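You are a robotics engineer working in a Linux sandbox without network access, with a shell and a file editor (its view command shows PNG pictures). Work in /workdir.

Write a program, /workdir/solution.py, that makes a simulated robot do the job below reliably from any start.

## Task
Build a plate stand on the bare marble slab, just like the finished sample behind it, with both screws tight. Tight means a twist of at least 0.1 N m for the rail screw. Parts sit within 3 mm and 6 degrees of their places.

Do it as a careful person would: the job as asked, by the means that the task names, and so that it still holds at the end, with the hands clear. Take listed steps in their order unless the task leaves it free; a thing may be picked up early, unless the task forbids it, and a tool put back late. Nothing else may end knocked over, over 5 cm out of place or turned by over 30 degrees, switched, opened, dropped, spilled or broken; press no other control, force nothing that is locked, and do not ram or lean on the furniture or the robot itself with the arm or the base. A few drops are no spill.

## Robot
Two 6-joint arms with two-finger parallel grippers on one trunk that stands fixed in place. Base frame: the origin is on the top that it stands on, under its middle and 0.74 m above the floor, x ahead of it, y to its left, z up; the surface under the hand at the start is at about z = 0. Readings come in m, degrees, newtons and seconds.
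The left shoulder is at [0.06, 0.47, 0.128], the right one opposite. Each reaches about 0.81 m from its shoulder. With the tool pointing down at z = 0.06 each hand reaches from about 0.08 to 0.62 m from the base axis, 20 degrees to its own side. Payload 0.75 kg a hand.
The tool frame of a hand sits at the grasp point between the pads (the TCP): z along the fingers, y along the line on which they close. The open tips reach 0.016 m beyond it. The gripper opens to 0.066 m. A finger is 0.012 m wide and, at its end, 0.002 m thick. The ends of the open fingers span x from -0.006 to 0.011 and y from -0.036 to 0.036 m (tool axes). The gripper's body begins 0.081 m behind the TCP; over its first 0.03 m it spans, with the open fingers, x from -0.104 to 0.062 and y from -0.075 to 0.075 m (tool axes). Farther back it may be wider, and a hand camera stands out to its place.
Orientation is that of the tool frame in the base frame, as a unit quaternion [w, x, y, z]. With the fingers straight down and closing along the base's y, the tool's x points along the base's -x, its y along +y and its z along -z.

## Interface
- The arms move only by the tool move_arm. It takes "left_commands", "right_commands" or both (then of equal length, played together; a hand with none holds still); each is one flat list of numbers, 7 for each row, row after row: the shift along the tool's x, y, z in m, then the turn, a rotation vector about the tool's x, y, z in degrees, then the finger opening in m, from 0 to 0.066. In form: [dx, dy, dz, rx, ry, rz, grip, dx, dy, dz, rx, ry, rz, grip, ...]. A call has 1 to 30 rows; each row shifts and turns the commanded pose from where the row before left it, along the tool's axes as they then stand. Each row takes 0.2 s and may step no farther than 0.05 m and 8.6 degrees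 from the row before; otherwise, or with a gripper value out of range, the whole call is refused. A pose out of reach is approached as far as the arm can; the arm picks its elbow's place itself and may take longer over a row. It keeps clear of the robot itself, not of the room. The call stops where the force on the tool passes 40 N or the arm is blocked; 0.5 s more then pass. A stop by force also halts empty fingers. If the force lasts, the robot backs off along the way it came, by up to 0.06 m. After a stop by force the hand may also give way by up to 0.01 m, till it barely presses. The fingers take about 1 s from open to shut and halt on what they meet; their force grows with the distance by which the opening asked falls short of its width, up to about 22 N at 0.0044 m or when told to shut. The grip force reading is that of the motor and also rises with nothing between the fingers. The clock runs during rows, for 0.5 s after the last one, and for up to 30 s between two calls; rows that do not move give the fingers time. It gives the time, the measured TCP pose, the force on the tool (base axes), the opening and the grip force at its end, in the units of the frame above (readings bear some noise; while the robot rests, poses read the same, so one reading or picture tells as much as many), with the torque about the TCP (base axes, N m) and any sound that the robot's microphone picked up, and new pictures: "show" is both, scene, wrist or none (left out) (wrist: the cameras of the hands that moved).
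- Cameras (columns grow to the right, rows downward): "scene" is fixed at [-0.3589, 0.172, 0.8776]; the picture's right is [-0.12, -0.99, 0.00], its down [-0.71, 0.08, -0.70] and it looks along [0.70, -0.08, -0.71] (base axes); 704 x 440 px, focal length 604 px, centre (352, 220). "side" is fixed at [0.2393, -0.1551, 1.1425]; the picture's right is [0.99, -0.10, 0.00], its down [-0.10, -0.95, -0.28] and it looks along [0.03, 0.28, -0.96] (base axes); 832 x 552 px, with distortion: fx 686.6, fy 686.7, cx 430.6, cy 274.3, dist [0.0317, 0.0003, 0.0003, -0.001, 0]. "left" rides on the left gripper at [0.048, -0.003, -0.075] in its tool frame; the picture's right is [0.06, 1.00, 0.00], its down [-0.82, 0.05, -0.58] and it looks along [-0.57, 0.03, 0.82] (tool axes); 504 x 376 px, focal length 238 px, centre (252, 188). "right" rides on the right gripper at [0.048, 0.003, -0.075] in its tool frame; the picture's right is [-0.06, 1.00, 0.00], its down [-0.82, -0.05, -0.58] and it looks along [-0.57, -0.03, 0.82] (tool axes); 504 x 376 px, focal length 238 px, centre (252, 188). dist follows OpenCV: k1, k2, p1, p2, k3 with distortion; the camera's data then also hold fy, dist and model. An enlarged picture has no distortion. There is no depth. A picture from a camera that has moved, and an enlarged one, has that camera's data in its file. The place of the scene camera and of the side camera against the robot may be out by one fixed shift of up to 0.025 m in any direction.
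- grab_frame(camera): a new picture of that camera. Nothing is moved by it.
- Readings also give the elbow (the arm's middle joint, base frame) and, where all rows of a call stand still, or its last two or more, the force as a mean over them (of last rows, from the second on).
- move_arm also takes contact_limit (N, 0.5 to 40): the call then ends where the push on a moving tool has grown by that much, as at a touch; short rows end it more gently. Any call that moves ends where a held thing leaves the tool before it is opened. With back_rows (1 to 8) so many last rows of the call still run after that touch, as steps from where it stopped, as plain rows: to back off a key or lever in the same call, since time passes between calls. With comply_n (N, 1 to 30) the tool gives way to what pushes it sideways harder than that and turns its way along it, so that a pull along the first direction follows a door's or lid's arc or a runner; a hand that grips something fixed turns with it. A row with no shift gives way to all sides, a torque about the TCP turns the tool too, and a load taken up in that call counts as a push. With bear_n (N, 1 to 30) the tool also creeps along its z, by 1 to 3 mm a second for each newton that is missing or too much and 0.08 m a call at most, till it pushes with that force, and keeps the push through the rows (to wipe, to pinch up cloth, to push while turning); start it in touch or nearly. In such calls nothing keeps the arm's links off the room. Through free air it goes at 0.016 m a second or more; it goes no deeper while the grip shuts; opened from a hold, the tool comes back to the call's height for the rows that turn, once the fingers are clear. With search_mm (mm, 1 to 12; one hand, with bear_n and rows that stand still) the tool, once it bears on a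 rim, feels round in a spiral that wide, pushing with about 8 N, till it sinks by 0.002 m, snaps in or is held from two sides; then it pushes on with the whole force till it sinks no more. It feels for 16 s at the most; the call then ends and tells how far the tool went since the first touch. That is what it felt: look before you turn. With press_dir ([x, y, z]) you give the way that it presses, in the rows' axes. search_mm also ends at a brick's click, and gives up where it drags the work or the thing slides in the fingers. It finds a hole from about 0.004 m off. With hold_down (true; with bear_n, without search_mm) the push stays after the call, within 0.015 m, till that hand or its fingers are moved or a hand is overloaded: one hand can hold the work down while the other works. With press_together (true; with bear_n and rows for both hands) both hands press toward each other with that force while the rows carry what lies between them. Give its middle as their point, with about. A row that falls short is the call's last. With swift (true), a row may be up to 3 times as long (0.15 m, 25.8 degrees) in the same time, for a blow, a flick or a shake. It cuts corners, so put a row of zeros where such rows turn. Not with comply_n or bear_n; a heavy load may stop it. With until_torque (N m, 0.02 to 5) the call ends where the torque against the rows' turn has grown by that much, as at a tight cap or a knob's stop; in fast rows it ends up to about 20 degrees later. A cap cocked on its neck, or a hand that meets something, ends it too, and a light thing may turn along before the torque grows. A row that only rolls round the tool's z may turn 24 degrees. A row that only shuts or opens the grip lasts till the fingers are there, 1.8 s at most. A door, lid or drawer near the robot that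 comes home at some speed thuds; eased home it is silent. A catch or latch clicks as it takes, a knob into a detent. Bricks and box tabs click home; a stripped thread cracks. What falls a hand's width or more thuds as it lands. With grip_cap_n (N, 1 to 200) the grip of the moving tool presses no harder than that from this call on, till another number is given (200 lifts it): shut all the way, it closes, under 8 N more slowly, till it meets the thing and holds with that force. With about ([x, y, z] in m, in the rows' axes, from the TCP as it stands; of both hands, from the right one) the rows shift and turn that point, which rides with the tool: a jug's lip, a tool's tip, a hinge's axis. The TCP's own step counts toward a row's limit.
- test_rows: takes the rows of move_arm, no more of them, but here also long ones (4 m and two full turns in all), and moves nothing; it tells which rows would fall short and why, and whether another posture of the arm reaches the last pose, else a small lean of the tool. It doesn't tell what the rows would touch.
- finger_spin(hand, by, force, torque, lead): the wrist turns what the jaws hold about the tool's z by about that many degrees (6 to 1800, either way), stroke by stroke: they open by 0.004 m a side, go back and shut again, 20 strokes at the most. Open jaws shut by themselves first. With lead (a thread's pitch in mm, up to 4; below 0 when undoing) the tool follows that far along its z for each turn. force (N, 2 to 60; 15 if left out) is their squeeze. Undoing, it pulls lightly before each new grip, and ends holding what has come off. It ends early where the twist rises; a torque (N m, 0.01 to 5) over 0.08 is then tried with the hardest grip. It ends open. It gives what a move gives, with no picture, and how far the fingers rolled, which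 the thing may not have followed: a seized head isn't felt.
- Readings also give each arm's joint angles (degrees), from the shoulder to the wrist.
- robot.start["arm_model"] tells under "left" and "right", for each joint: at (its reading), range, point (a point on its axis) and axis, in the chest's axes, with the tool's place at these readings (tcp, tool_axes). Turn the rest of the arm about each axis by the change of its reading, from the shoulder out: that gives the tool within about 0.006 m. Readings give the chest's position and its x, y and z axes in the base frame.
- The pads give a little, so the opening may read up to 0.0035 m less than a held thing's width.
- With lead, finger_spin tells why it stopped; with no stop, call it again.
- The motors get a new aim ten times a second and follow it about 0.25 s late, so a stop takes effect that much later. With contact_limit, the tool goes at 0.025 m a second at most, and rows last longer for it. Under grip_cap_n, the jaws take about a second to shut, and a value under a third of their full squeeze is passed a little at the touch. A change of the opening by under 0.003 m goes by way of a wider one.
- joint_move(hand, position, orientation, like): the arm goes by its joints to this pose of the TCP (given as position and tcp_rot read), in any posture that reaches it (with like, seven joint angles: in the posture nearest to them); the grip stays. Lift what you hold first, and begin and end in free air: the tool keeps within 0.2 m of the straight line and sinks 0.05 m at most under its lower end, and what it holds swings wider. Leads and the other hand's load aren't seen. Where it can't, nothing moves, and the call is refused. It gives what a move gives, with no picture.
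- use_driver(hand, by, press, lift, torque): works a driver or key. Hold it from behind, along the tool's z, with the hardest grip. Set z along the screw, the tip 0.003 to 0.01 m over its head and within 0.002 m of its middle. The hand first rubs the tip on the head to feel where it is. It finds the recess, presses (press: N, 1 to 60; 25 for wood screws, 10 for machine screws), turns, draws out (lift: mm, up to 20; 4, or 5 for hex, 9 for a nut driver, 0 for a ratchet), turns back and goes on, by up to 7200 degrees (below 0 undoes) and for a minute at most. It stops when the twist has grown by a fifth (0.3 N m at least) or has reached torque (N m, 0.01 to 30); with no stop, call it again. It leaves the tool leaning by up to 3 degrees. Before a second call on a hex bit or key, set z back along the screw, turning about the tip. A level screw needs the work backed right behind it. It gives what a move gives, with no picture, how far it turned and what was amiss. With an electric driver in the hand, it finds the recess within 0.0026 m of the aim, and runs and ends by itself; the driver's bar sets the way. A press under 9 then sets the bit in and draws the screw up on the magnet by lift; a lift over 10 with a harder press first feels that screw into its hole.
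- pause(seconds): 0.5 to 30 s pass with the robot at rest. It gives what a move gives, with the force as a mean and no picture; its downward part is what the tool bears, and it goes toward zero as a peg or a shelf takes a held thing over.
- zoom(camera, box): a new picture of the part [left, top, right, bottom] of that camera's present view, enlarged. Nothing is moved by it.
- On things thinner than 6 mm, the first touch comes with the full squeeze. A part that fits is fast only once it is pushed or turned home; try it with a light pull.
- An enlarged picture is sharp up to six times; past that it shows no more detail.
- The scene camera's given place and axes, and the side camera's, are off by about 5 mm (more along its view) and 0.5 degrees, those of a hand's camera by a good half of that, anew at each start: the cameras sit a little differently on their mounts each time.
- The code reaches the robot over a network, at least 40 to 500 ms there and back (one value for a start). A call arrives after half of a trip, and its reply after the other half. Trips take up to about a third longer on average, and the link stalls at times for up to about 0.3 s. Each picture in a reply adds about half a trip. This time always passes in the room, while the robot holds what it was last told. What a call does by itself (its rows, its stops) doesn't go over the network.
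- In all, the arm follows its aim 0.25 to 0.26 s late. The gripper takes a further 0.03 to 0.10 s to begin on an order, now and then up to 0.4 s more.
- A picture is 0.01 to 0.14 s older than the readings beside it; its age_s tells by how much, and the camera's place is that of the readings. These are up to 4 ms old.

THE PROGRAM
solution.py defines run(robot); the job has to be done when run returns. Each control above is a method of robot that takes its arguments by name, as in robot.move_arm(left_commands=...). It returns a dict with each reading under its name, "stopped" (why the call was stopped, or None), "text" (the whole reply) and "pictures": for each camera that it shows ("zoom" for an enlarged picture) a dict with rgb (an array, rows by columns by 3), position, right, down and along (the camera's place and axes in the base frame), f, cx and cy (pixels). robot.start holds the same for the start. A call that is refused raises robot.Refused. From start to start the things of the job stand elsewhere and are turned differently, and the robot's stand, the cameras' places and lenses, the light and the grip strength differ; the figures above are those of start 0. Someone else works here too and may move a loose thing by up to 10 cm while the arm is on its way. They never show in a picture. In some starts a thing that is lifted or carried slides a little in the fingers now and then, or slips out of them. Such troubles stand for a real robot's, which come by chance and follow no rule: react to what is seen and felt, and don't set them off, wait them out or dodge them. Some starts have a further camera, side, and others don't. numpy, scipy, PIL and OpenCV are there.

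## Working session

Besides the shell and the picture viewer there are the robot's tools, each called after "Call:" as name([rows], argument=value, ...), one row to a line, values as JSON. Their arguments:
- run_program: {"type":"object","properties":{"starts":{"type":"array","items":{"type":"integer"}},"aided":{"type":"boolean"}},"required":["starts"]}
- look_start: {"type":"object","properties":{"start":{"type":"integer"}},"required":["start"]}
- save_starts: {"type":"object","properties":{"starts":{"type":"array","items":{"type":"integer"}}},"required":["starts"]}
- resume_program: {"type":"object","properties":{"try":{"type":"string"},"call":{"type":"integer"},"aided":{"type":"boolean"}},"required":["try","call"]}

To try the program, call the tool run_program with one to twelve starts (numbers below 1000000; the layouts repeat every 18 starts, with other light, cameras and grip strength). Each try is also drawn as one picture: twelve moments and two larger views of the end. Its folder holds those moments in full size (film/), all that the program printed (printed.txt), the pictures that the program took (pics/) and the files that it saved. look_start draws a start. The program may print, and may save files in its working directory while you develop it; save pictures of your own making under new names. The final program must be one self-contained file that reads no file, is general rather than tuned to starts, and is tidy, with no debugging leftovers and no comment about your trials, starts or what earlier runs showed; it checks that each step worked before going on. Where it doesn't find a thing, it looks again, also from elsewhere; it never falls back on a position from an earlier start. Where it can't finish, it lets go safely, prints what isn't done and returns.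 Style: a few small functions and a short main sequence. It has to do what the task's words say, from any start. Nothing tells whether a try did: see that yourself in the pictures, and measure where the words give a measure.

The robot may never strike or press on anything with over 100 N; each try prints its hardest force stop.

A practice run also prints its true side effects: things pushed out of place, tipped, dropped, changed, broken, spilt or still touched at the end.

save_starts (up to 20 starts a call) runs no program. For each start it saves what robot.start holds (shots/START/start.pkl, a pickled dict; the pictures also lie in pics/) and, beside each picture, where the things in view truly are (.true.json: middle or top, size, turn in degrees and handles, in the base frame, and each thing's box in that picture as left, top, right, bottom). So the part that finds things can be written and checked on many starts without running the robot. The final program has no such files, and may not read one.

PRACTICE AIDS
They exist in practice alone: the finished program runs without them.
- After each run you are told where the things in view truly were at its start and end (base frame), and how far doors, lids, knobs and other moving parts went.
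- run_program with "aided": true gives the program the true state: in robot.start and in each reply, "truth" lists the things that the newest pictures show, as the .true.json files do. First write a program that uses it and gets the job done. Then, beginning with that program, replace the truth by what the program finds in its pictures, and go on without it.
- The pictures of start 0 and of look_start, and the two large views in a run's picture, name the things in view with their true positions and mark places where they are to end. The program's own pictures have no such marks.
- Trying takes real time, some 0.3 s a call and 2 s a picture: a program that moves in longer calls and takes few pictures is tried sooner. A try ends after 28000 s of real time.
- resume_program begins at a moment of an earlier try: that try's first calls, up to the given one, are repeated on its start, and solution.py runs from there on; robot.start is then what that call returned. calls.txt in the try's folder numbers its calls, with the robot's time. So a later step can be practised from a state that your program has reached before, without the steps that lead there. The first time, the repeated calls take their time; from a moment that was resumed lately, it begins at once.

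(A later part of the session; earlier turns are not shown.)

View /workdir/tmp/a.png

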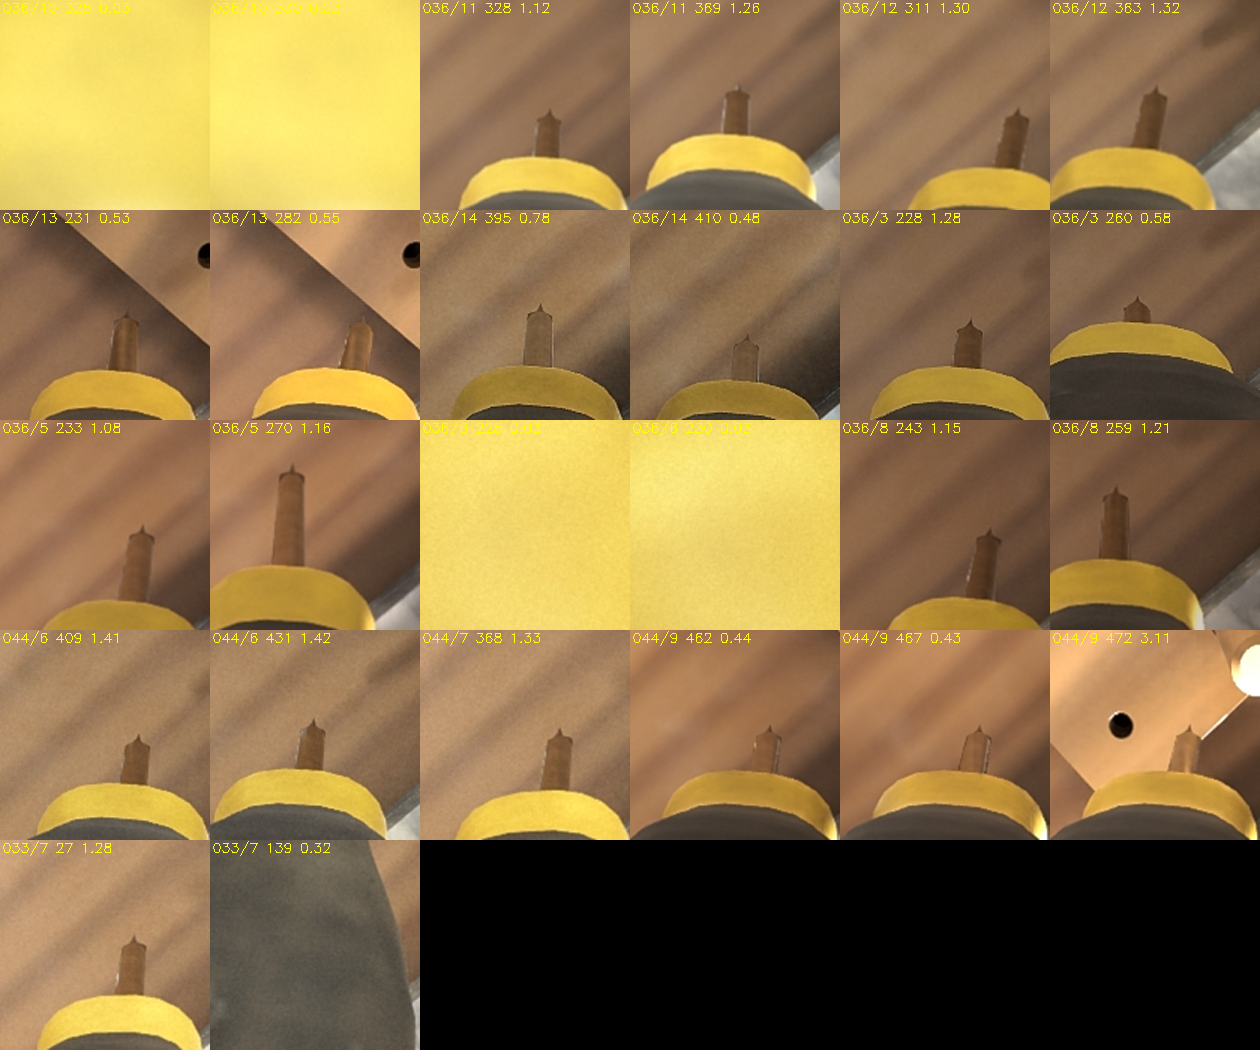

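```bash
cd /workdir; ls; wc -l src/*; cat src/a_base.py src/b_vision.py
```

```text
__pycache__
old
pics
runs
shots
solution.py
src
start0
tmp
  280 src/a_base.py
  237 src/b_vision.py
  192 src/c_things.py
  108 src/d_motion.py
  122 src/e_survey.py
  193 src/f_parts.py
  232 src/g_driver.py
   70 src/h_job.py
 1434 total
"""Builds the plate stand with the left arm, guided by that hand's camera."""
from contextlib import suppress
from copy import copy
from itertools import product
from types import SimpleNamespace

import cv2
import numpy as np
from numpy.linalg import inv, norm
from scipy.ndimage import map_coordinates
from scipy.optimize import least_squares
from scipy.spatial import cKDTree
from scipy.spatial.transform import Rotation

# Sizes in m. Poses are 4 x 4 matrices; the frame of a part lies in the middle of its underside.
OPEN, PAD, TIP = 0.066, 0.004, 0.016
SLAB = np.array([0.15, 0.31, 0.018])
RAIL = np.array([0.022, 0.23, 0.02])
RAIL_X, RAIL_Y, RAIL_END = (-0.042, 0.042), 0.03, 0.104
PEG_HOLES = np.arange(-2, 3) * 0.038
RING_Y = -0.1213


class Trouble(Exception):
    """A step did not work."""


# ---------------------------------------------------------------- geometry

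def pose(position=(0, 0, 0), rotation=np.eye(3)):
    matrix = np.eye(4)
    matrix[:3, :3], matrix[:3, 3] = rotation, position
    return matrix


def shift(x=0.0, y=0.0, z=0.0):
    return pose((x, y, z))


def turn(axis, angle):
    """A rotation by an angle in radians about axis 0, 1 or 2."""
    i, j = (axis + 1) % 3, (axis + 2) % 3
    matrix = np.eye(4)
    matrix[i, i] = matrix[j, j] = np.cos(angle)
    matrix[j, i], matrix[i, j] = np.sin(angle), -np.sin(angle)
    return matrix


def from_vector(vector):
    return pose(vector[:3], Rotation.from_rotvec(vector[3:]).as_matrix())


def to_vector(matrix):
    return np.r_[matrix[:3, 3], Rotation.from_matrix(matrix[:3, :3]).as_rotvec()]


def apply(matrix, points):
    return np.asarray(points) @ matrix[:3, :3].T + matrix[:3, 3]


def heading(matrix):
    return np.arctan2(matrix[1, 0], matrix[0, 0])


def on_table(x, y, yaw):
    return shift(x, y) @ turn(2, yaw)


def tool_pose(position, yaw, pitch=0.0, roll=0.0):
    """Fingers down, facing yaw, their tips swung that way by pitch (degrees)."""
    yaw, pitch, roll = np.radians([yaw, pitch, roll])
    return pose(position) @ turn(2, yaw) @ turn(1, -pitch) @ turn(0, roll) @ turn(1, np.pi)


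# ---------------------------------------------------------------- arm

SHOULDER = np.array([0.06, 0.47, 0.1279])
UPPER_ARM, FOREARM, HAND = np.array([0.05955, 0, 0.3]), 0.3, 0.1998
JOINT_LOW = np.radians([-170, -98, 22, -170, 12, -168])
JOINT_HIGH = np.radians([170, 66, 172, 170, 121, 168])


def link_frames(q):
    base = pose(SHOULDER) @ turn(2, -q[0])
    upper = base @ turn(1, q[1])
    elbow = upper @ pose(UPPER_ARM) @ turn(1, q[2] - np.pi / 2)
    forearm = elbow @ shift(FOREARM) @ turn(0, -q[3])
    wrist = forearm @ turn(1, q[4])
    tool = wrist @ turn(0, -q[5]) @ shift(HAND) @ turn(1, np.pi / 2)
    return base, upper, elbow, forearm, wrist, tool


def forward(q):
    return link_frames(q)[-1]


def joint_axes(q):
    frames = link_frames(q)
    axes = [sign * f[:3, k] for f, k, sign in zip(frames, (2, 1, 1, 0, 1, 2), (-1, 1, 1, -1, 1, -1))]
    return np.array(axes), np.array([f[:3, 3] for f in frames])


def inverse(tool):
    """The joint angles for a tool pose, or None where it is out of reach."""
    x, y, z = tool[:3, 3] - HAND * tool[:3, 2] - SHOULDER
    span, upper = norm([x, y, z]), norm(UPPER_ARM)
    if not 0.05 < span < upper + FOREARM:
        return None
    crank = np.arctan2(UPPER_ARM[0], UPPER_ARM[2])
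    q0 = -np.arctan2(y, x)
    q1 = np.arctan2(np.hypot(x, y), z) - np.arccos((upper**2 + span**2 - FOREARM**2) / (2 * upper * span)) - crank
    q2 = crank + np.pi - np.arccos((upper**2 + FOREARM**2 - span**2) / (2 * upper * FOREARM))
    w = turn(1, np.pi / 2 - q1 - q2) @ turn(2, q0) @ tool @ turn(1, -np.pi / 2)
    q = np.array([q0, q1, q2, -np.arctan2(w[1, 0], -w[2, 0]), np.arccos(w[0, 0]), -np.arctan2(w[0, 1], w[0, 2])])
    return q if np.all((JOINT_LOW < q) & (q < JOINT_HIGH)) else None


def joint_lag(q, push=0.0):
    """How far each joint hangs behind its aim under gravity and a downward push, and how far more friction holds it."""
    axes, points = joint_axes(q)
    loads = ((7.84, (points[1] + points[2]) / 2, 1), (7.84, (points[2] + points[3]) / 2, 2),
             (8.82, 0.55 * points[3] + 0.45 * points[5], 5), (-push, points[5], 5))
    torque = sum((np.cross(at - points, [0, 0, -weight]) * axes).sum(1) * (np.arange(6) <= last)
                 for weight, at, last in loads)
    sag = -np.radians([0, 0.145, 0.14, 0.5, 0.5, 0]) * torque
    return sag, np.radians([0.2, 0.17 + 0.085 * abs(torque[1]), 0.5, 0.2, 0.3, 0.18])


def read_tool(reply, hand="left"):
    w, x, y, z = reply[hand + "_tcp_rot"]
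    return pose(reply[hand + "_position"], Rotation.from_quat([x, y, z, w]).as_matrix())


def read_joints(reply):
    """The joint angles, sharpened by the finer reading of the tool's pose."""
    q = np.radians(np.delete(reply["left_joint angles"], 2))
    axes, points = joint_axes(q)
    read, reckoned = read_tool(reply), forward(q)
    slopes = np.vstack([np.cross(axes, points[5] - points).T, axes.T, np.eye(6)])
    error = np.r_[read[:3, 3] - reckoned[:3, 3], to_vector(read @ inv(reckoned))[3:], np.zeros(6)]
    weight = 1 / np.repeat([1e-4, 7e-4, 5e-4, 5e-4], 3)
    return q + np.linalg.lstsq(slopes * weight[:, None], error * weight, rcond=None)[0]


def row(start, end, grip):
    step = to_vector(inv(start) @ end)
    return [*map(float, step[:3]), *map(float, np.degrees(step[3:])), float(grip)]


class Arm:
    """The left arm. Its poses are true ones: the readings, corrected by the calibrated joint offsets."""

    def __init__(self, robot):
        self.robot, self.stand, self.offsets, self.grip = robot, np.eye(4), np.zeros(6), OPEN
        self.trim = np.zeros((2, 6))
        self.take(robot.start)
        picture = robot.start["pictures"]["left"]
        axes = Rotation.from_matrix(np.array([picture[k] for k in ("right", "down", "along")]).T)
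        self.mount = inv(forward(self.q)) @ pose(picture["position"], axes.as_matrix())
        self.anchor()

    def take(self, reply):
        self.reply, self.q, self.opening = reply, read_joints(reply), reply["left_opening"]

    def tool_at(self, q):
        return self.stand @ forward(q + self.offsets)

    @property
    def pose(self):
        return self.tool_at(self.q)

    @property
    def roll(self):
        return np.degrees(self.q[5])

    def joints(self, tool):
        q = inverse(inv(self.stand) @ tool)
        if q is None:
            raise Trouble("a pose is out of reach")
        return q - self.offsets

    def rows(self, aims):
        chain = [forward(q) for q in [self.aim, *aims]]
        return [value for a, b in zip(chain, chain[1:]) for value in row(a, b, self.grip)]

    def play(self, aims, **options):
        """Sends the motors through a list of joint aims."""
        for batch in (aims[first:first + 30] for first in range(0, len(aims), 30)):
            self.take(self.robot.move_arm(left_commands=self.rows(batch), **options))
            self.aim = batch[-1]
            if self.reply["stopped"] or "out of reach" in self.reply["text"]:
                self.aim, self.anchored = self.q + joint_lag(self.q)[0], False
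                raise Trouble(self.reply["stopped"] or "a pose is out of reach")

    def anchor(self):
        """Tells the motors an absolute aim, here in free air, so that later rows start from a known pose."""
        self.aim, self.anchored = self.q + joint_lag(self.q)[0], True
        tool = forward(self.aim)
        x, y, z, w = map(float, Rotation.from_matrix(tool[:3, :3]).as_quat())
        self.take(self.robot.joint_move(hand="left", position=tool[:3, 3].tolist(), orientation=[w, x, y, z],
                                        like=self.reply["left_joint angles"]))

    def follow(self, tools, pace=1.0, free=True, push=0.0, **options):
        """Moves through tool poses, making up for sag and friction; what is left over in free air is learned."""
        aims, before = [self.aim], self.q
        for q in map(self.joints, tools):
            sag, friction = joint_lag(q, push)
            way = np.clip((q - before) / np.radians(0.1), -1, 1)
            blend = np.array([1 - way, 1 + way]) / 2
            aims.append(q + sag + friction * way + (blend * self.trim).sum(0))
            before = q
        self.play(timed(aims, pace), **options)
        if free and self.anchored:
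            self.trim += 0.25 * blend * np.clip(q - self.q, -0.01, 0.01)

    def move(self, tool, pace=1.0, free=True, push=0.0):
        self.follow(straight(self.pose, tool), pace, free, push)

    def sweep(self, start, end):
        """Poses on the way from one to another, with the joints turning evenly."""
        start, end = self.joints(start), self.joints(end)
        return [self.tool_at(q) for q in np.linspace(start, end, int(np.degrees(abs(end - start).max()) / 3) + 3)]

    def can_reach(self, tools):
        """Whether the robot's own body lets the hand go to the first pose and on through the others."""
        way = self.sweep(self.pose, tools[0])
        aims = [self.joints(tool) for tool in way[1::len(way) // 12 + 1] + list(tools)]
        return "every row is in reach" in self.robot.test_rows(left_commands=self.rows(aims))["text"]

    def miss(self, tool, point):
        return apply(self.pose, point) - apply(tool, point)

    def fingers(self, grip):
        self.grip = grip
        self.play([self.aim] * 2)

    def look(self):
        self.play([self.aim], show="wrist")
        return View(self, self.reply["pictures"]["left"])

    def zoom(self, view, point):
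        """A close-up of the part of a view round a point."""
        half = np.array([100, 75])
        middle = np.clip(view.pixels(apply(inv(view.camera), point)), half, view.bright.shape[::-1] - half)
        box = [int(side) for side in np.r_[middle - half, middle + half]]
        return View(self, self.robot.zoom(camera="left", box=box)["pictures"]["zoom"])


def straight(start, end):
    """Poses along the straight line from one pose to another."""
    step = to_vector(inv(start) @ end)
    count = int(max(norm(step[:3]) / 0.02, norm(step[3:]) / 0.1)) + 1
    return [start @ from_vector(step * k / count) for k in range(1, count + 1)]


def timed(aims, pace):
    """Resamples a joint path into rows that start and end gently."""
    tools = [forward(q) for q in aims]
    steps = np.array([to_vector(inv(a) @ b) for a, b in zip(tools, tools[1:])])
    cost = np.maximum(norm(steps[:, :3], axis=1) / 0.042, norm(steps[:, 3:], axis=1) / np.radians(7.2)) / pace
    along = np.r_[0, np.cumsum(cost + 1e-6)]
    count = int(along[-1]) + 3
    speed = np.minimum(np.minimum(np.arange(1, count + 1), np.arange(count, 0, -1)), 3)
    while along[-1] * speed.max() > speed.sum():
        speed = np.insert(speed, len(speed) // 2, 3)
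    marks = np.cumsum(speed) / speed.sum() * along[-1]
    return list(np.array([np.interp(marks, along, joint) for joint in np.array(aims).T]).T)


def park_right_arm(robot):
    """Takes the right hand to its own side. An arm that is overstretched and won't fold is raised there instead."""
    reply = robot.start
    for position, orientation, like in (([0.33, -0.45, 0.26], [0, 0, 1, 0], [0, 0, 0, 90, 0, 90, 0]),
                                        ([0.434, -0.47, 0.545], [0.3827, 0, 0.9239, 0], [0, 15, 0, 4, 0, 116, 0])):
        if reply["right_position"][1] > -0.35:
            reply = robot.joint_move(hand="right", position=position, orientation=orientation, like=like)
    if reply["right_position"][1] > -0.35:
        raise Trouble("the right hand is in the way")


# ---------------------------------------------------------------- pictures

# How what lies outside an edge differs from the inside: in brightness, in red over blue, in strength of colour.
LIGHT, WARM, VIVID = np.eye(3)
DARK, COLD, OTHER = -LIGHT, -WARM, np.zeros(3)
AREA, CELL = (-0.08, -0.2, 0.7, 0.68), 0.002
FINGER_HULL = np.array([(x, y, z) for xs, ys, z in (((-0.002, 0.011), (-0.0005, 0.003), 0.016),
                                                   ((0.022,), (0.001, 0.09), -0.042),
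                                                   ((-0.025,), (0.001, 0.09), -0.07)) for x in xs for y in ys])


class View:
    """A picture of the hand's camera: its brightness, warmth and colour, and what the fingers leave clear."""

    def __init__(self, arm, picture):
        self.arm, self.q, self.f = arm, arm.q, picture["f"]
        self.centre = np.array([picture["cx"], picture["cy"]]) - 0.5
        light = cv2.GaussianBlur((np.float32(picture["rgb"]) / 255) ** 2.2, (0, 0), 0.7)
        self.bright, self.warm = light.mean(2), light[..., 0] - light[..., 2]
        self.vivid = self.warm / (self.bright + 0.01)
        self.clear = cv2.erode(np.ones(self.bright.shape, np.uint8), np.ones((5, 5)), borderValue=0)
        finger = FINGER_HULL + [0, arm.opening / 2, 0]
        self.clear = self.without(apply(arm.pose, finger * [1, side, 1]) for side in (-1, 1)).clear

    def without(self, bodies):
        """The same view, with all blanked out that these bodies of points may hide."""
        view, hidden = copy(self), np.zeros_like(self.clear)
        for points in (apply(inv(self.camera), body) for body in bodies):
            if (points[:, 2] > 0).any():
                cv2.fillConvexPoly(hidden, cv2.convexHull(np.int32(self.pixels(points))), 1)
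        view.clear = self.clear & (1 - cv2.dilate(hidden, np.ones((5, 5))))
        return view

    @property
    def camera(self):
        return self.arm.tool_at(self.q) @ self.arm.mount

    def pixels(self, points):
        return points[..., :2] / np.maximum(points[..., 2:], 0.002) * self.f + self.centre


def edge(points, along, outward, outside):
    """Edge samples: place, direction, outward direction, and how the outside differs from the inside."""
    return np.hstack([np.broadcast_to(part, (len(points), np.shape(part)[-1]))
                      for part in (points, along, outward, outside)])


def line(start, end, outward, outside, step=0.004):
    way = np.subtract(end, start)
    count = max(2, int(norm(way) / step))
    return edge(start + (np.arange(count)[:, None] + 0.5) / count * way, way / norm(way), outward, outside)


def circle(centre, radius, outside, count=16):
    angle = np.arange(count) * 2 * np.pi / count
    outward = np.c_[np.cos(angle), np.sin(angle), 0 * angle]
    return edge(centre + radius * outward, np.cross([0, 0, 1], outward), outward, outside)


def facing(edges, eye, sign=1):
    """The samples on the side toward the eye, or with sign -1 away from it."""
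    sight = eye - edges[:, :3]
    return edges[sign * (sight * edges[:, 6:9]).sum(1) > 0]


def rectangle(size, z, outside):
    a, b = size[0] / 2, size[1] / 2
    return np.vstack([line((-a, s * b, z), (a, s * b, z), (0, s, 0), outside) for s in (-1, 1)]
                     + [line((s * a, -b, z), (s * a, b, z), (s, 0, 0), outside) for s in (-1, 1)])


def cylinder(eye, radius, low, high, outside, bevel=0.0, step=0.003):
    """The outline of an upright cylinder, as the eye sees it."""
    angle = np.arctan2(eye[1], eye[0]) + np.array([-1, 1]) * np.arccos(min(radius / norm(eye[:2]), 1))
    sides = [line(radius * n + (0, 0, low + bevel), radius * n + (0, 0, high - bevel), n, outside, step)
             for n in np.c_[np.cos(angle), np.sin(angle), [0, 0]]]
    count = max(24, int(6 * radius / step))
    ends = [facing(circle((0, 0, z), radius - bevel / 4, outside, count), eye, sign * np.sign(eye[2] - z))
            for z, sign in ((low + 0.4 * bevel, 1), (high - 0.4 * bevel, -1))]
    return np.vstack(sides + ends)


def lathed(eye, profile, low, high, outside, step=0.002):
    """The outline, between two heights, of an upright body with a profile (heights, radii), as the eye sees it."""
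    z = np.repeat(np.arange(low + step / 2, high, step), 2)
    radius, above_it, below_it = (np.interp(z + offset, *profile) for offset in (0, step / 2, -step / 2))
    slope = (above_it - below_it) / step
    cosine = (radius + slope * (eye[2] - z)) / norm(eye[:2])
    angle = np.arctan2(eye[1], eye[0]) + np.arccos(np.clip(cosine, -1, 1)) * (-1) ** np.arange(len(z))
    points = np.c_[radius * np.cos(angle), radius * np.sin(angle), z]
    outward = np.c_[np.cos(angle), np.sin(angle), -slope]
    along = np.cross(outward, eye - points)
    return edge(points, along / norm(along, axis=1, keepdims=True), outward, outside)[abs(cosine) < 1]


def unhidden(edges, eye, profile):
    """The samples that a lathed body doesn't hide itself."""
    rays = edges[:, None, :3] + np.linspace(0.01, 0.8, 60)[:, None] * (eye - edges[:, None, :3])
    depth = np.interp(rays[..., 2], *profile, left=0, right=0) - norm(rays[..., :2], axis=2)
    return edges[depth.max(1) < 0.0002]


def moved(model, place):
    """An edge model that stands at a place in another frame."""
    def edges(eye):
        samples = model(apply(inv(place), eye))
        return edge(apply(place, samples[:, :3]), samples[:, 3:6] @ place[:3, :3].T,
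                    samples[:, 6:9] @ place[:3, :3].T, samples[:, 9:])
    return edges


def above(model, place, z):
    """What is left of an edge model that stands at a place, above the level z there."""
    def edges(eye):
        samples = model(eye)
        return samples[apply(place, samples[:, :3])[:, 2] > z + 0.001]
    return edges


def find_edges(view, placed, edges, reach):
    """Looks for each edge sample across its direction, within reach pixels."""
    at = view.pixels(apply(placed, edges[:, :3]))
    along, outward = (view.pixels(apply(placed, edges[:, :3] + 1e-4 * edges[:, k:k + 3])) - at for k in (3, 6))
    normal = along[:, ::-1] * [1, -1] / (norm(along, axis=1, keepdims=True) + 1e-9)
    normal *= np.sign((normal * outward).sum(1, keepdims=True))
    offsets = np.arange(-reach - 1, reach + 1.01, 0.5)
    probes = (at[:, None] + offsets[:, None] * normal[:, None]).transpose(2, 0, 1)[::-1]
    clear = map_coordinates(view.clear, probes, order=0) > 0
    levels = np.array([map_coordinates(channel, probes, order=1) for channel in (view.bright, view.warm, view.vivid)])
    levels[:2] /= levels[0].mean(1, keepdims=True) + 0.01
    steps = (levels[..., 2:] - levels[..., :-2]) * (clear[:, 2:] & clear[:, :-2])
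    slope = np.where(edges[:, 9:].any(1, keepdims=True), (edges.T[9:, :, None] * steps).sum(0), norm(steps[:2], axis=0))
    best = np.argmax(slope[:, 1:-1] * np.exp(-0.5 * (offsets[2:-2] / reach) ** 2), axis=1) + 1
    before, peak, after = (slope[np.arange(len(best)), best + k] for k in (-1, 0, 1))
    visible = clear[:, len(offsets) // 2]
    found = visible & (peak > 0.06) & (peak >= np.maximum(before, after)) & (before * after != 0)
    offset = offsets[best + 1] + 0.25 * (before - after) / np.minimum(before - 2 * peak + after, -1e-9)
    return visible, found, at + offset[:, None] * normal, normal


class Fit:
    """The pose of an edge model in a view, fitted from a guess that is good to spread (m and radians)."""

    def __init__(self, view, model, guess, spread, reaches=(8, 5, 3, 2, 2)):
        origin, prior = inv(view.camera) @ guess, np.diag(1 / np.square([*spread, 0.2]))
        self.view, self.placed, glare = view, origin, 0.0
        for reach in reaches:
            edges = model(inv(self.placed)[:3, 3])
            visible, found, seen, normal = find_edges(view, self.placed, edges, reach)
            points, side, seen, normal = edges[found, :3], np.sign(edges[found, 9:].sum(1)), seen[found], normal[found]
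            for scale in np.maximum(reach / np.array([2, 4, 6]), 0.4):
                local = apply(self.placed, points)
                error = ((view.pixels(local) - seen) * normal).sum(1) + glare * side
                pull = np.c_[normal, -(normal * local[:, :2]).sum(1) / local[:, 2]] * view.f / local[:, 2:]
                pull = pull @ self.placed[:3, :3]
                slopes = np.c_[pull, np.cross(points, pull), side]
                weight = 0.5 / (scale * (1 + (error / scale) ** 2)) ** 2
                stiffness = slopes.T @ (slopes * weight[:, None]) + prior
                push = slopes.T @ (weight * error) + prior @ [*to_vector(inv(origin) @ self.placed), glare]
                step = -np.linalg.solve(stiffness, push)
                self.placed, glare = self.placed @ from_vector(step[:6]), glare + step[6]
        self.doubt = inv(stiffness)[:6, :6]
        self.count, self.visible = (abs(error) < 1).sum(), visible.sum()
        self.share = self.count / max(self.visible, 1)

    @property
    def pose(self):
        return self.view.camera @ self.placed


def plan(view, channel, z, area, cell, frame=np.eye(4)):
    """A picture redrawn as a map of the level z over area (x0, y0, x1, y1), and where that map is valid."""
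    to_camera = inv(view.camera) @ frame @ np.array([[cell, 0, area[0]], [0, cell, area[1]], [0, 0, z], [0, 0, 1]])
    lens = np.array([[view.f, 0, view.centre[0]], [0, view.f, view.centre[1]], [0, 0, 1]])
    size = tuple(int(round((area[k + 2] - area[k]) / cell)) for k in (0, 1))
    drawn, valid = (cv2.warpPerspective(np.float32(layer), lens @ to_camera[:3], size,
                                        flags=cv2.INTER_LINEAR | cv2.WARP_INVERSE_MAP)
                    for layer in (channel, view.clear))
    return drawn, np.float32(valid > 0.99)


def correlate(image, kernel):
    return cv2.filter2D(image, -1, np.float32(kernel), borderType=cv2.BORDER_CONSTANT)


def kernel_grid(radius, cell, yaw):
    """The coordinates, in the frame of a part turned by yaw, of the cells round it."""
    y, x = np.mgrid[-int(radius / cell):int(radius / cell) + 1, -int(radius / cell):int(radius / cell) + 1] * cell
    return x * np.cos(yaw) + y * np.sin(yaw), y * np.cos(yaw) - x * np.sin(yaw)


def patch_mean(drawn, valid, patch):
    """At each place of a map, its mean under a patch, and the share of the patch that is valid."""
    cover = correlate(valid, patch / patch.sum())
    return correlate(drawn * valid, patch / patch.sum()) / np.maximum(cover, 0.3), cover


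def peaks(scores, yaws, area, cell, count, apart):
    """The best places in a stack of score maps, one map for each yaw: (score, pose)."""
    best, which, found = np.max(scores, 0), np.argmax(scores, 0), []
    for _ in range(count):
        j, i = np.unravel_index(np.argmax(best), best.shape)
        found.append((best[j, i], on_table(area[0] + i * cell, area[1] + j * cell, yaws[which[j, i]])))
        cv2.circle(best, (int(i), int(j)), int(apart / cell), -9, -1)
    return found


def spot_map(views, z, radius, outside):
    """How much each place on the level z looks like a disc that differs so from what is round it."""
    x, y = kernel_grid(radius + 0.006, CELL, 0)
    distance, sector = np.hypot(x, y), np.round(np.arctan2(y, x) / (np.pi / 4)) % 4
    around = abs(distance - radius - 0.003) < 0.0025
    patches = [distance < radius - 0.0005] + [around & (sector == k) for k in range(4)]
    total, weights = 0, 0.05
    for view in views:
        channel = outside[0] * np.log(view.bright + 0.01) + outside[2] * view.vivid
        drawn, valid = plan(view, channel, z, AREA, CELL)
        means, seen = np.moveaxis([patch_mean(drawn, valid, patch) for patch in patches], 1, 0)
        weight = np.clip(2 * seen.min(0) - 0.8, 0, 1)
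        contrast = 0.75 * means[1:].min(0) + 0.25 * means[1:].mean(0) - means[0]
        total, weights = total + weight * np.tanh(2 * contrast), weights + weight
    return np.float32(total / weights)


def spot(views, marks, yaws, count=6):
    """Likely poses of a thing that shows as discs: (x, y, z, radius, outside)."""
    marks = [(*mark[:4], tuple(mark[4])) for mark in marks]
    maps = {kind: spot_map(views, *kind) for kind in {mark[2:] for mark in marks}}
    scores = []
    for yaw in yaws:
        steps = apply(turn(2, yaw), [(*mark[:2], 0) for mark in marks])[:, :2] / CELL
        layers = [cv2.warpAffine(maps[mark[2:]], np.c_[np.eye(2), -step], maps[mark[2:]].shape[::-1])
                  for mark, step in zip(marks, steps)]
        scores.append(np.mean(layers, 0) - 0.5 * np.std(layers, 0))
    return peaks(scores, yaws, AREA, CELL, count, 0.012)
```

```bash
cd /workdir; cat src/c_things.py src/d_motion.py
```

```text
# ---------------------------------------------------------------- things

TABLE = SimpleNamespace(pose=np.eye(4), top=0.0)
ALL_ROUND = np.radians(np.arange(-180, 180, 15))


def cloud(low, high, step=0.005):
    """Points on the faces of a box."""
    sides = [np.linspace(a, b, int((b - a) / step) + 2) for a, b in zip(low, high)]
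    points = np.stack(np.meshgrid(*sides), -1).reshape(-1, 3)
    return points[((points == low) | (points == high)).any(1)]


def solid(size, step=0.005):
    return cloud(np.multiply(size, (-0.5, -0.5, 0)), np.multiply(size, (0.5, 0.5, 1)), step)


def post(radius, height):
    rim = circle((0, 0, 0), radius, OTHER, int(radius / 0.001) + 3)[:, :3]
    return np.vstack([rim + (0, 0, z) for z in np.linspace(0, height, int(height / 0.005) + 2)])


def grip_at(point, pitch, depth=0.0):
    """A pose of the tool in a part's frame, facing its -y, that has the point between the pads."""
    return tool_pose(point, -90, pitch) @ shift(-PAD, 0, -depth)


class Thing:
    """Something to be seen and kept clear of. Its seat is its pose on its base: a thing, the arm or the table."""
    base = seat = None
    sure, alias = 0.45, 0.0

    @property
    def pose(self):
        return self.base.pose @ self.seat

    @property
    def root(self):
        return self.base.root if isinstance(self.base, Thing) else self

    def settle(self, base, place):
        self.base, self.seat = base, inv(base.pose) @ place


class Slab(Thing):
    name, top, points = "slab", SLAB[2], solid(SLAB, 0.01)

    def edges(self, eye):
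        ring = [facing(circle((0, RING_Y, z), radius, (LIGHT / 2 + COLD) * way, 32), eye, way * side)
                for radius, way in ((0.029, 1), (0.026, -1)) for z, side in ((self.top, 1), (0.025, -1))]
        inserts = [circle((x, RAIL_Y + RAIL_END, self.top), 0.0052, LIGHT + COLD / 2) for x in RAIL_X]
        return np.vstack([rectangle(SLAB, self.top, DARK), *ring, *inserts])


class Block(Thing):
    """The block that the pegs and screws stand in at first."""
    name, top, points = "block", 0.0215, cloud((-0.042, -0.13, 0), (0.042, 0.095, 0.022))
    yaws, alias, pulled = np.radians(np.arange(0, 360, 2)), 0.036, False

    def __init__(self):
        self.slots = []

    def stock(self, part, x, y):
        part.base, part.seat = self, shift(x, y, 0.006)
        self.slots.append((part, part.seat))
        return part

    @property
    def marks(self):
        return [(*slot[:2, 3], part.length + slot[2, 3] - 0.001, part.radius, part.surround) if part.base is self
                else (*slot[:2, 3], self.top, part.shank, LIGHT) for part, slot in self.slots]

    def edges(self, eye):
        return np.vstack([moved(above(part.edges, slot, self.top), slot)(eye) if part.base is self
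                          else circle((*slot[:2, 3], self.top), part.shank + 0.0007, LIGHT)
                          for part, slot in self.slots])


class Part(Thing):
    """A part of the stand. Its foot meets the rim of its place at the height entry over its home on its support."""
    spins, turns, askew = ALL_ROUND, ALL_ROUND, 0
    foot, swings, slender, vantage, placed = (0, 0, 0), False, False, None, False
    play = np.array([0.003, 0.0003, 0.003, 0.005, 0.05, 0.005])

    def __init__(self, support, home):
        self.support, self.home = support, home

    @property
    def height(self):
        return apply(inv(self.support.pose @ self.home) @ self.pose, self.foot)[2]


class Beaker(Part):
    name, width, gap, entry, sure = "beaker", 0.0487, OPEN, 0.008, 0.2
    points, yaws = post(0.025, 0.085), [0]
    grips = [grip_at((0, 0, z), pitch) for z, pitch in ((0.05, 32), (0.05, 42), (0.06, 20))]
    marks = [(0, 0, z, 0.025, VIVID) for z in (0.085, 0.04, 0.001)]

    def edges(self, eye):
        wall = cylinder(eye, 0.0245, 0, 0.085, LIGHT / 2 + WARM, 0.0015)
        return np.vstack([wall[wall[:, 2] < 0.083], facing(circle((0, 0, 0.085), 0.025, DARK, 40), eye),
                          facing(circle((0, 0, 0.085), 0.025, OTHER, 40), eye, -1),
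                          circle((0, 0, 0.085), 0.0218, LIGHT, 40)])


class Rail(Part):
    name, width, gap, entry, top, alias = "rail", 0.0216, 0.033, 0.014, RAIL[2], 0.038
    points, foot, swings, vantage = solid(RAIL), (0, -RAIL_END, 0), True, tool_pose((0, 0.085, 0.125), -90, 5)
    spins, turns, yaws = (0, np.pi), (0,), np.radians(np.arange(0, 180, 2))
    grips = [grip_at((0, y, 0.021 + abs(pitch) / 15000), pitch)
             for y in (0, 0.02, -0.02, 0.04, -0.04) for pitch in (12, 0, 25, -12, 40)]
    holes = [(y, 0.00515) for y in PEG_HOLES] + [(y, 0.0033) for y in (-RAIL_END, RAIL_END)]
    marks = [(0, y, RAIL[2], radius, LIGHT) for y, radius in holes]

    def edges(self, eye):
        return np.vstack([rectangle(RAIL, self.top, COLD), *(circle((0, y, self.top), r, WARM) for y, r in self.holes)])


class Screw(Part):
    name, width, gap, entry = "screw", 0.0098, 0.022, 0.022
    length, radius, shank, surround, travel, tight = 0.032, 0.0055, 0.003, VIVID, 0.006, False
    points, turns, vantage = post(0.0055, 0.032), (0,), tool_pose((0, 0, 0.062), -90)
    slender, play = True, np.array([0.0007, 0.0004, 0.0007, 0.03, 0.05, 0.005])
    grips = [grip_at((0, 0, 0.03), pitch, 0.012) for pitch in (0, 15, -15, 30)]

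    def edges(self, eye):
        shank = cylinder(eye, 0.0031, 0, 0.028, VIVID + WARM, 0.0008, 0.001)
        shank = shank[shank[:, 2] < 0.028 - self.radius * (eye[2] - 0.028) / norm(eye[:2])]
        head = cylinder(eye, self.radius, 0.028, self.length, VIVID, 0.0008, 0.001)
        return shank if isinstance(self.base, Arm) else np.vstack([shank, head])


class Peg(Part):
    name, width, gap, entry = "peg", 0.0086, 0.024, 0.015
    radius, shank, surround = 0.005, 0.005, DARK
    slender, play = True, np.array([0.0007, 0.0003, 0.0007, 0.005, 0.05, 0.005])

    def __init__(self, support, home, length):
        super().__init__(support, home)
        self.length, self.points = length, post(self.radius, length)
        self.grips = [grip_at((0, 0, length - 0.015), pitch) for pitch in (25, 12, 0, 35, -15)]

    def edges(self, eye):
        return cylinder(eye, self.radius, 0, self.length, OTHER, 0.002)


class Driver(Part):
    """The screwdriver. Its frame lies on the table under the place where it is gripped; axis is that of its tip."""
    name, width, gap, sure, hold, depth = "screwdriver", 0.0325, 0.055, 0.4, 0.16, 0.007
    profile = np.array([(0, 1), (4, 2.5), (99, 2.5), (99.6, 7.1), (101.6, 9.9), (106.6, 13.1), (112.6, 13.5), (123, 12.2),
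                        (135, 14.1), (150, 16.2), (195.7, 16.4), (200.7, 14.6), (204, 9.8), (205.5, 0)]).T / 1000
    axis = shift(0, -hold, 0.005) @ turn(0, 0.061 - np.pi / 2)
    centre = shift(y=-0.05)
    points = apply(axis, np.vstack([post(0.003, 0.1), post(0.0155, 0.105) + (0, 0, 0.1)]))
    spins, askew, yaws = np.radians(np.arange(-30, 31, 5)), 1000, np.radians(np.arange(0, 360, 4))
    grips = [grip_at((0, 0, 0.015), pitch, 0.007) for pitch in (44, 35)]
    marks = [(0, 0.031, 0.017, 0.016, DARK - VIVID / 2), (0, -0.051, 0.015, 0.013, DARK - VIVID / 2),
             (0, -0.016, 0.017, 0.016, LIGHT + VIVID)]

    @property
    def tip(self):
        return apply(self.seat, self.axis[:3, 3])

    @property
    def middle(self):
        return apply(self.seat @ self.axis, (0, 0, self.hold))

    @property
    def slid(self):
        """How far it has slid out of the fingers."""
        return norm(self.tip - (0, 0, self.depth)) - self.hold

    def point_at(self, tip):
        """Notes that it has turned in the fingers, so that its tip is here."""
        old, new = (way / norm(way) for way in (self.tip - self.middle, tip - self.middle))
        turned = from_vector([*tip, *np.cross(old, new) / np.sinc(np.arccos(min(old @ new, 1)) / np.pi)])
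        self.seat = turned @ pose(-self.tip) @ self.seat

    def outline(self, eye):
        yellow = DARK + COLD
        bands = [lathed(eye, self.profile, *band) for band in (
            (0, 0.013, LIGHT, 0.001), (0.016, 0.098, VIVID), (0.1, 0.127, yellow, 0.001), (0.13, 0.187, VIVID),
            (0.19, 0.2055, yellow, 0.001))]
        for z, way, outside in ((0.0145, -1, DARK), (0.128, 1, yellow), (0.1887, -1, yellow)):
            ring = facing(circle((0, 0, z), np.interp(z, *self.profile), outside, 32), eye)
            bands.append(edge(ring[:, :3], ring[:, 3:6], (0, 0, way), outside))
        return unhidden(np.vstack(bands), eye, self.profile)

    def edges(self, eye):
        return moved(self.outline, self.axis)(eye)


# ---------------------------------------------------------------- moving among the things

FINGER_SECTIONS = np.array([(-0.081, -0.03, 0.025, 0.043), (-0.04, -0.015, 0.02, 0.026), (-0.02, -0.008, 0.014, 0.016),
                            (0, -0.006, 0.011, 0.007), (TIP, -0.006, 0.011, 0.003)])
HAND_BODY = np.vstack([cloud((x0, -y, z0), (x1, y, z1), 0.012) for x0, x1, y, z0, z1 in (
    (-0.035, 0.025, 0.076, -0.11, -0.075), (0.02, 0.066, 0.016, -0.098, -0.066), (-0.105, 0, 0.028, -0.15, -0.081),
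    (-0.035, 0.035, 0.04, -0.2, -0.11))])
ROBOT_BODY = np.vstack([post(0.05, 0.06), post(0.022, 0.17), post(0.1, 0.02) + SHOULDER * (1, 1, 0),
                        post(0.06, 0.1) + SHOULDER * (1, 1, 0)])
BEHIND_SLAB = np.vstack([cloud((x, -0.1, 0), (0.4, y, z), 0.01) for x, y, z in (
    (0.243, 0.22, 0.02), (0.265, 0.22, 0.04), (0.272, 0.22, 0.09), (0.29, 0.22, 0.13))]
    + [cloud((0.255, 0.22, 0), (0.4, 0.38, 0.06), 0.01)])
HIGH, LOW, NEAR_BY = 0.135, 0.065, 0.05


def hand_points(opening):
    levels = np.linspace(-0.081, TIP, 17)
    sections = zip(*(np.interp(levels, FINGER_SECTIONS[:, 0], column) for column in FINGER_SECTIONS.T))
    finger = np.array([(x, opening / 2 + y, z) for z, x0, x1, thick in sections
                       for x in np.linspace(x0, x1, 5) for y in np.linspace(0, thick, 3)])
    return np.vstack([finger, finger * (1, -1, 1), HAND_BODY])


def clearance(room, body, tools):
    """The least distance between a body that rides on the tool and the room, up to 2 cm."""
    points = np.vstack([apply(tool, body) for tool in tools])
    gap = room.query(points[points[:, 2] < 0.15], distance_upper_bound=0.02)[0].min(initial=0.02)
    return gap if points[:, 2].min() > 0 else 0.0


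def reachable(tool):
    q = inverse(tool)
    return q is not None and q[2] > np.radians(34)


def within_reach(tool):
    """A pose, drawn toward the shoulder or away from it as far as is needed to reach it."""
    way = (SHOULDER - tool[:3, 3]) * [1, 1, 0]
    for part in sorted(np.arange(-0.6, 0.6, 0.01), key=abs):
        if reachable(pose(part * way) @ tool):
            return pose(part * way) @ tool
    raise Trouble("a pose is out of reach")


def strain(room, body, tool, others):
    """How awkward a pose is to work at, with the other poses that go with it; infinite if it can't be done."""
    tools = [tool, *others]
    if not all(map(reachable, tools)):
        return np.inf
    q, gap = np.array([inverse(each) for each in tools]), clearance(room, body, tools)
    if gap < 0.0025 or abs(q - q[0]).max() > 1.2:
        return np.inf
    margin = np.minimum(q - JOINT_LOW, JOINT_HIGH - q).min()
    return (q[0, 3] / 0.8) ** 2 + (q[0, 5] / 2) ** 2 + 0.1 / (margin + 0.02) + (0.012 / gap) ** 2


def raised(tool, body, level):
    lack = level - apply(tool, body)[:, 2].min()
    return within_reach(shift(z=lack) @ tool) if lack > 0 else tool


def backed_off(tool, level):
    """A pose, drawn back along the fingers till their tips are at a level, and no less than NEAR_BY."""
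    return tool @ shift(z=min(-NEAR_BY, TIP + (level - tool[2, 3]) / tool[2, 2]))


class Bench:
    """The things on the table, and the arm among them."""

    def __init__(self, arm):
        self.arm, self.slab, self.block = arm, Slab(), Block()
        self.beaker = Beaker(self.slab, shift(0, RING_Y, SLAB[2]))
        self.rails = [Rail(self.slab, shift(x, RAIL_Y, SLAB[2])) for x in RAIL_X[::-1]]
        self.driver, self.screws, self.pegs = Driver(None, None), [], []
        for rail, length, x in zip(self.rails, (0.105, 0.065), (0.024, -0.024)):
            self.screws.append(self.block.stock(Screw(rail, shift(0, RAIL_END, -0.002)), x, -0.112))
            self.pegs += [self.block.stock(Peg(rail, shift(0, y, 0.005), length), x, 0.036 * (2 - k))
                          for k, y in enumerate(PEG_HOLES)]
        self.parts = [self.beaker, *self.rails, *self.screws, *self.pegs]

    @property
    def held(self):
        return next((part for part in (*self.parts, self.driver) if part.base is self.arm), None)

    def room(self, without=None):
        things = [thing for thing in (self.slab, self.block, self.driver, *self.parts)
                  if thing is not without and thing.root.base is TABLE]
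        behind = [apply(self.slab.pose, BEHIND_SLAB)] if self.slab.base else []
        return cKDTree(np.vstack([ROBOT_BODY, *behind, *(apply(thing.pose, thing.points) for thing in things)]))

    def travel(self, tool, lowest=0.0):
        """Goes up, across and down to a pose, no higher than is needed to pass over everything."""
        arm, part, room = self.arm, self.held, self.room()
        body = (np.vstack([hand_points(part.width), apply(part.seat, part.points)]) if part
                else hand_points(max(arm.grip, arm.opening)))
        ways = []
        for level in np.arange(lowest, 0.19, 0.012):
            ends = [raised(end, body, level) for end in (arm.pose, tool)]
            path = [raised(step, body, level) for step in arm.sweep(*ends)]
            ways.append((min(clearance(room, body, path), 0.011), -level, path))
            if ways[-1][0] > 0.01:
                break
        path = max(ways, key=lambda way: way[:2])[2]
        for leg in (straight(arm.pose, path[0]), path, straight(path[-1], tool)):
            if norm(to_vector(inv(arm.pose) @ leg[-1]) / np.repeat([0.003, 0.02], 3)) > 1:
                arm.follow(leg)
```

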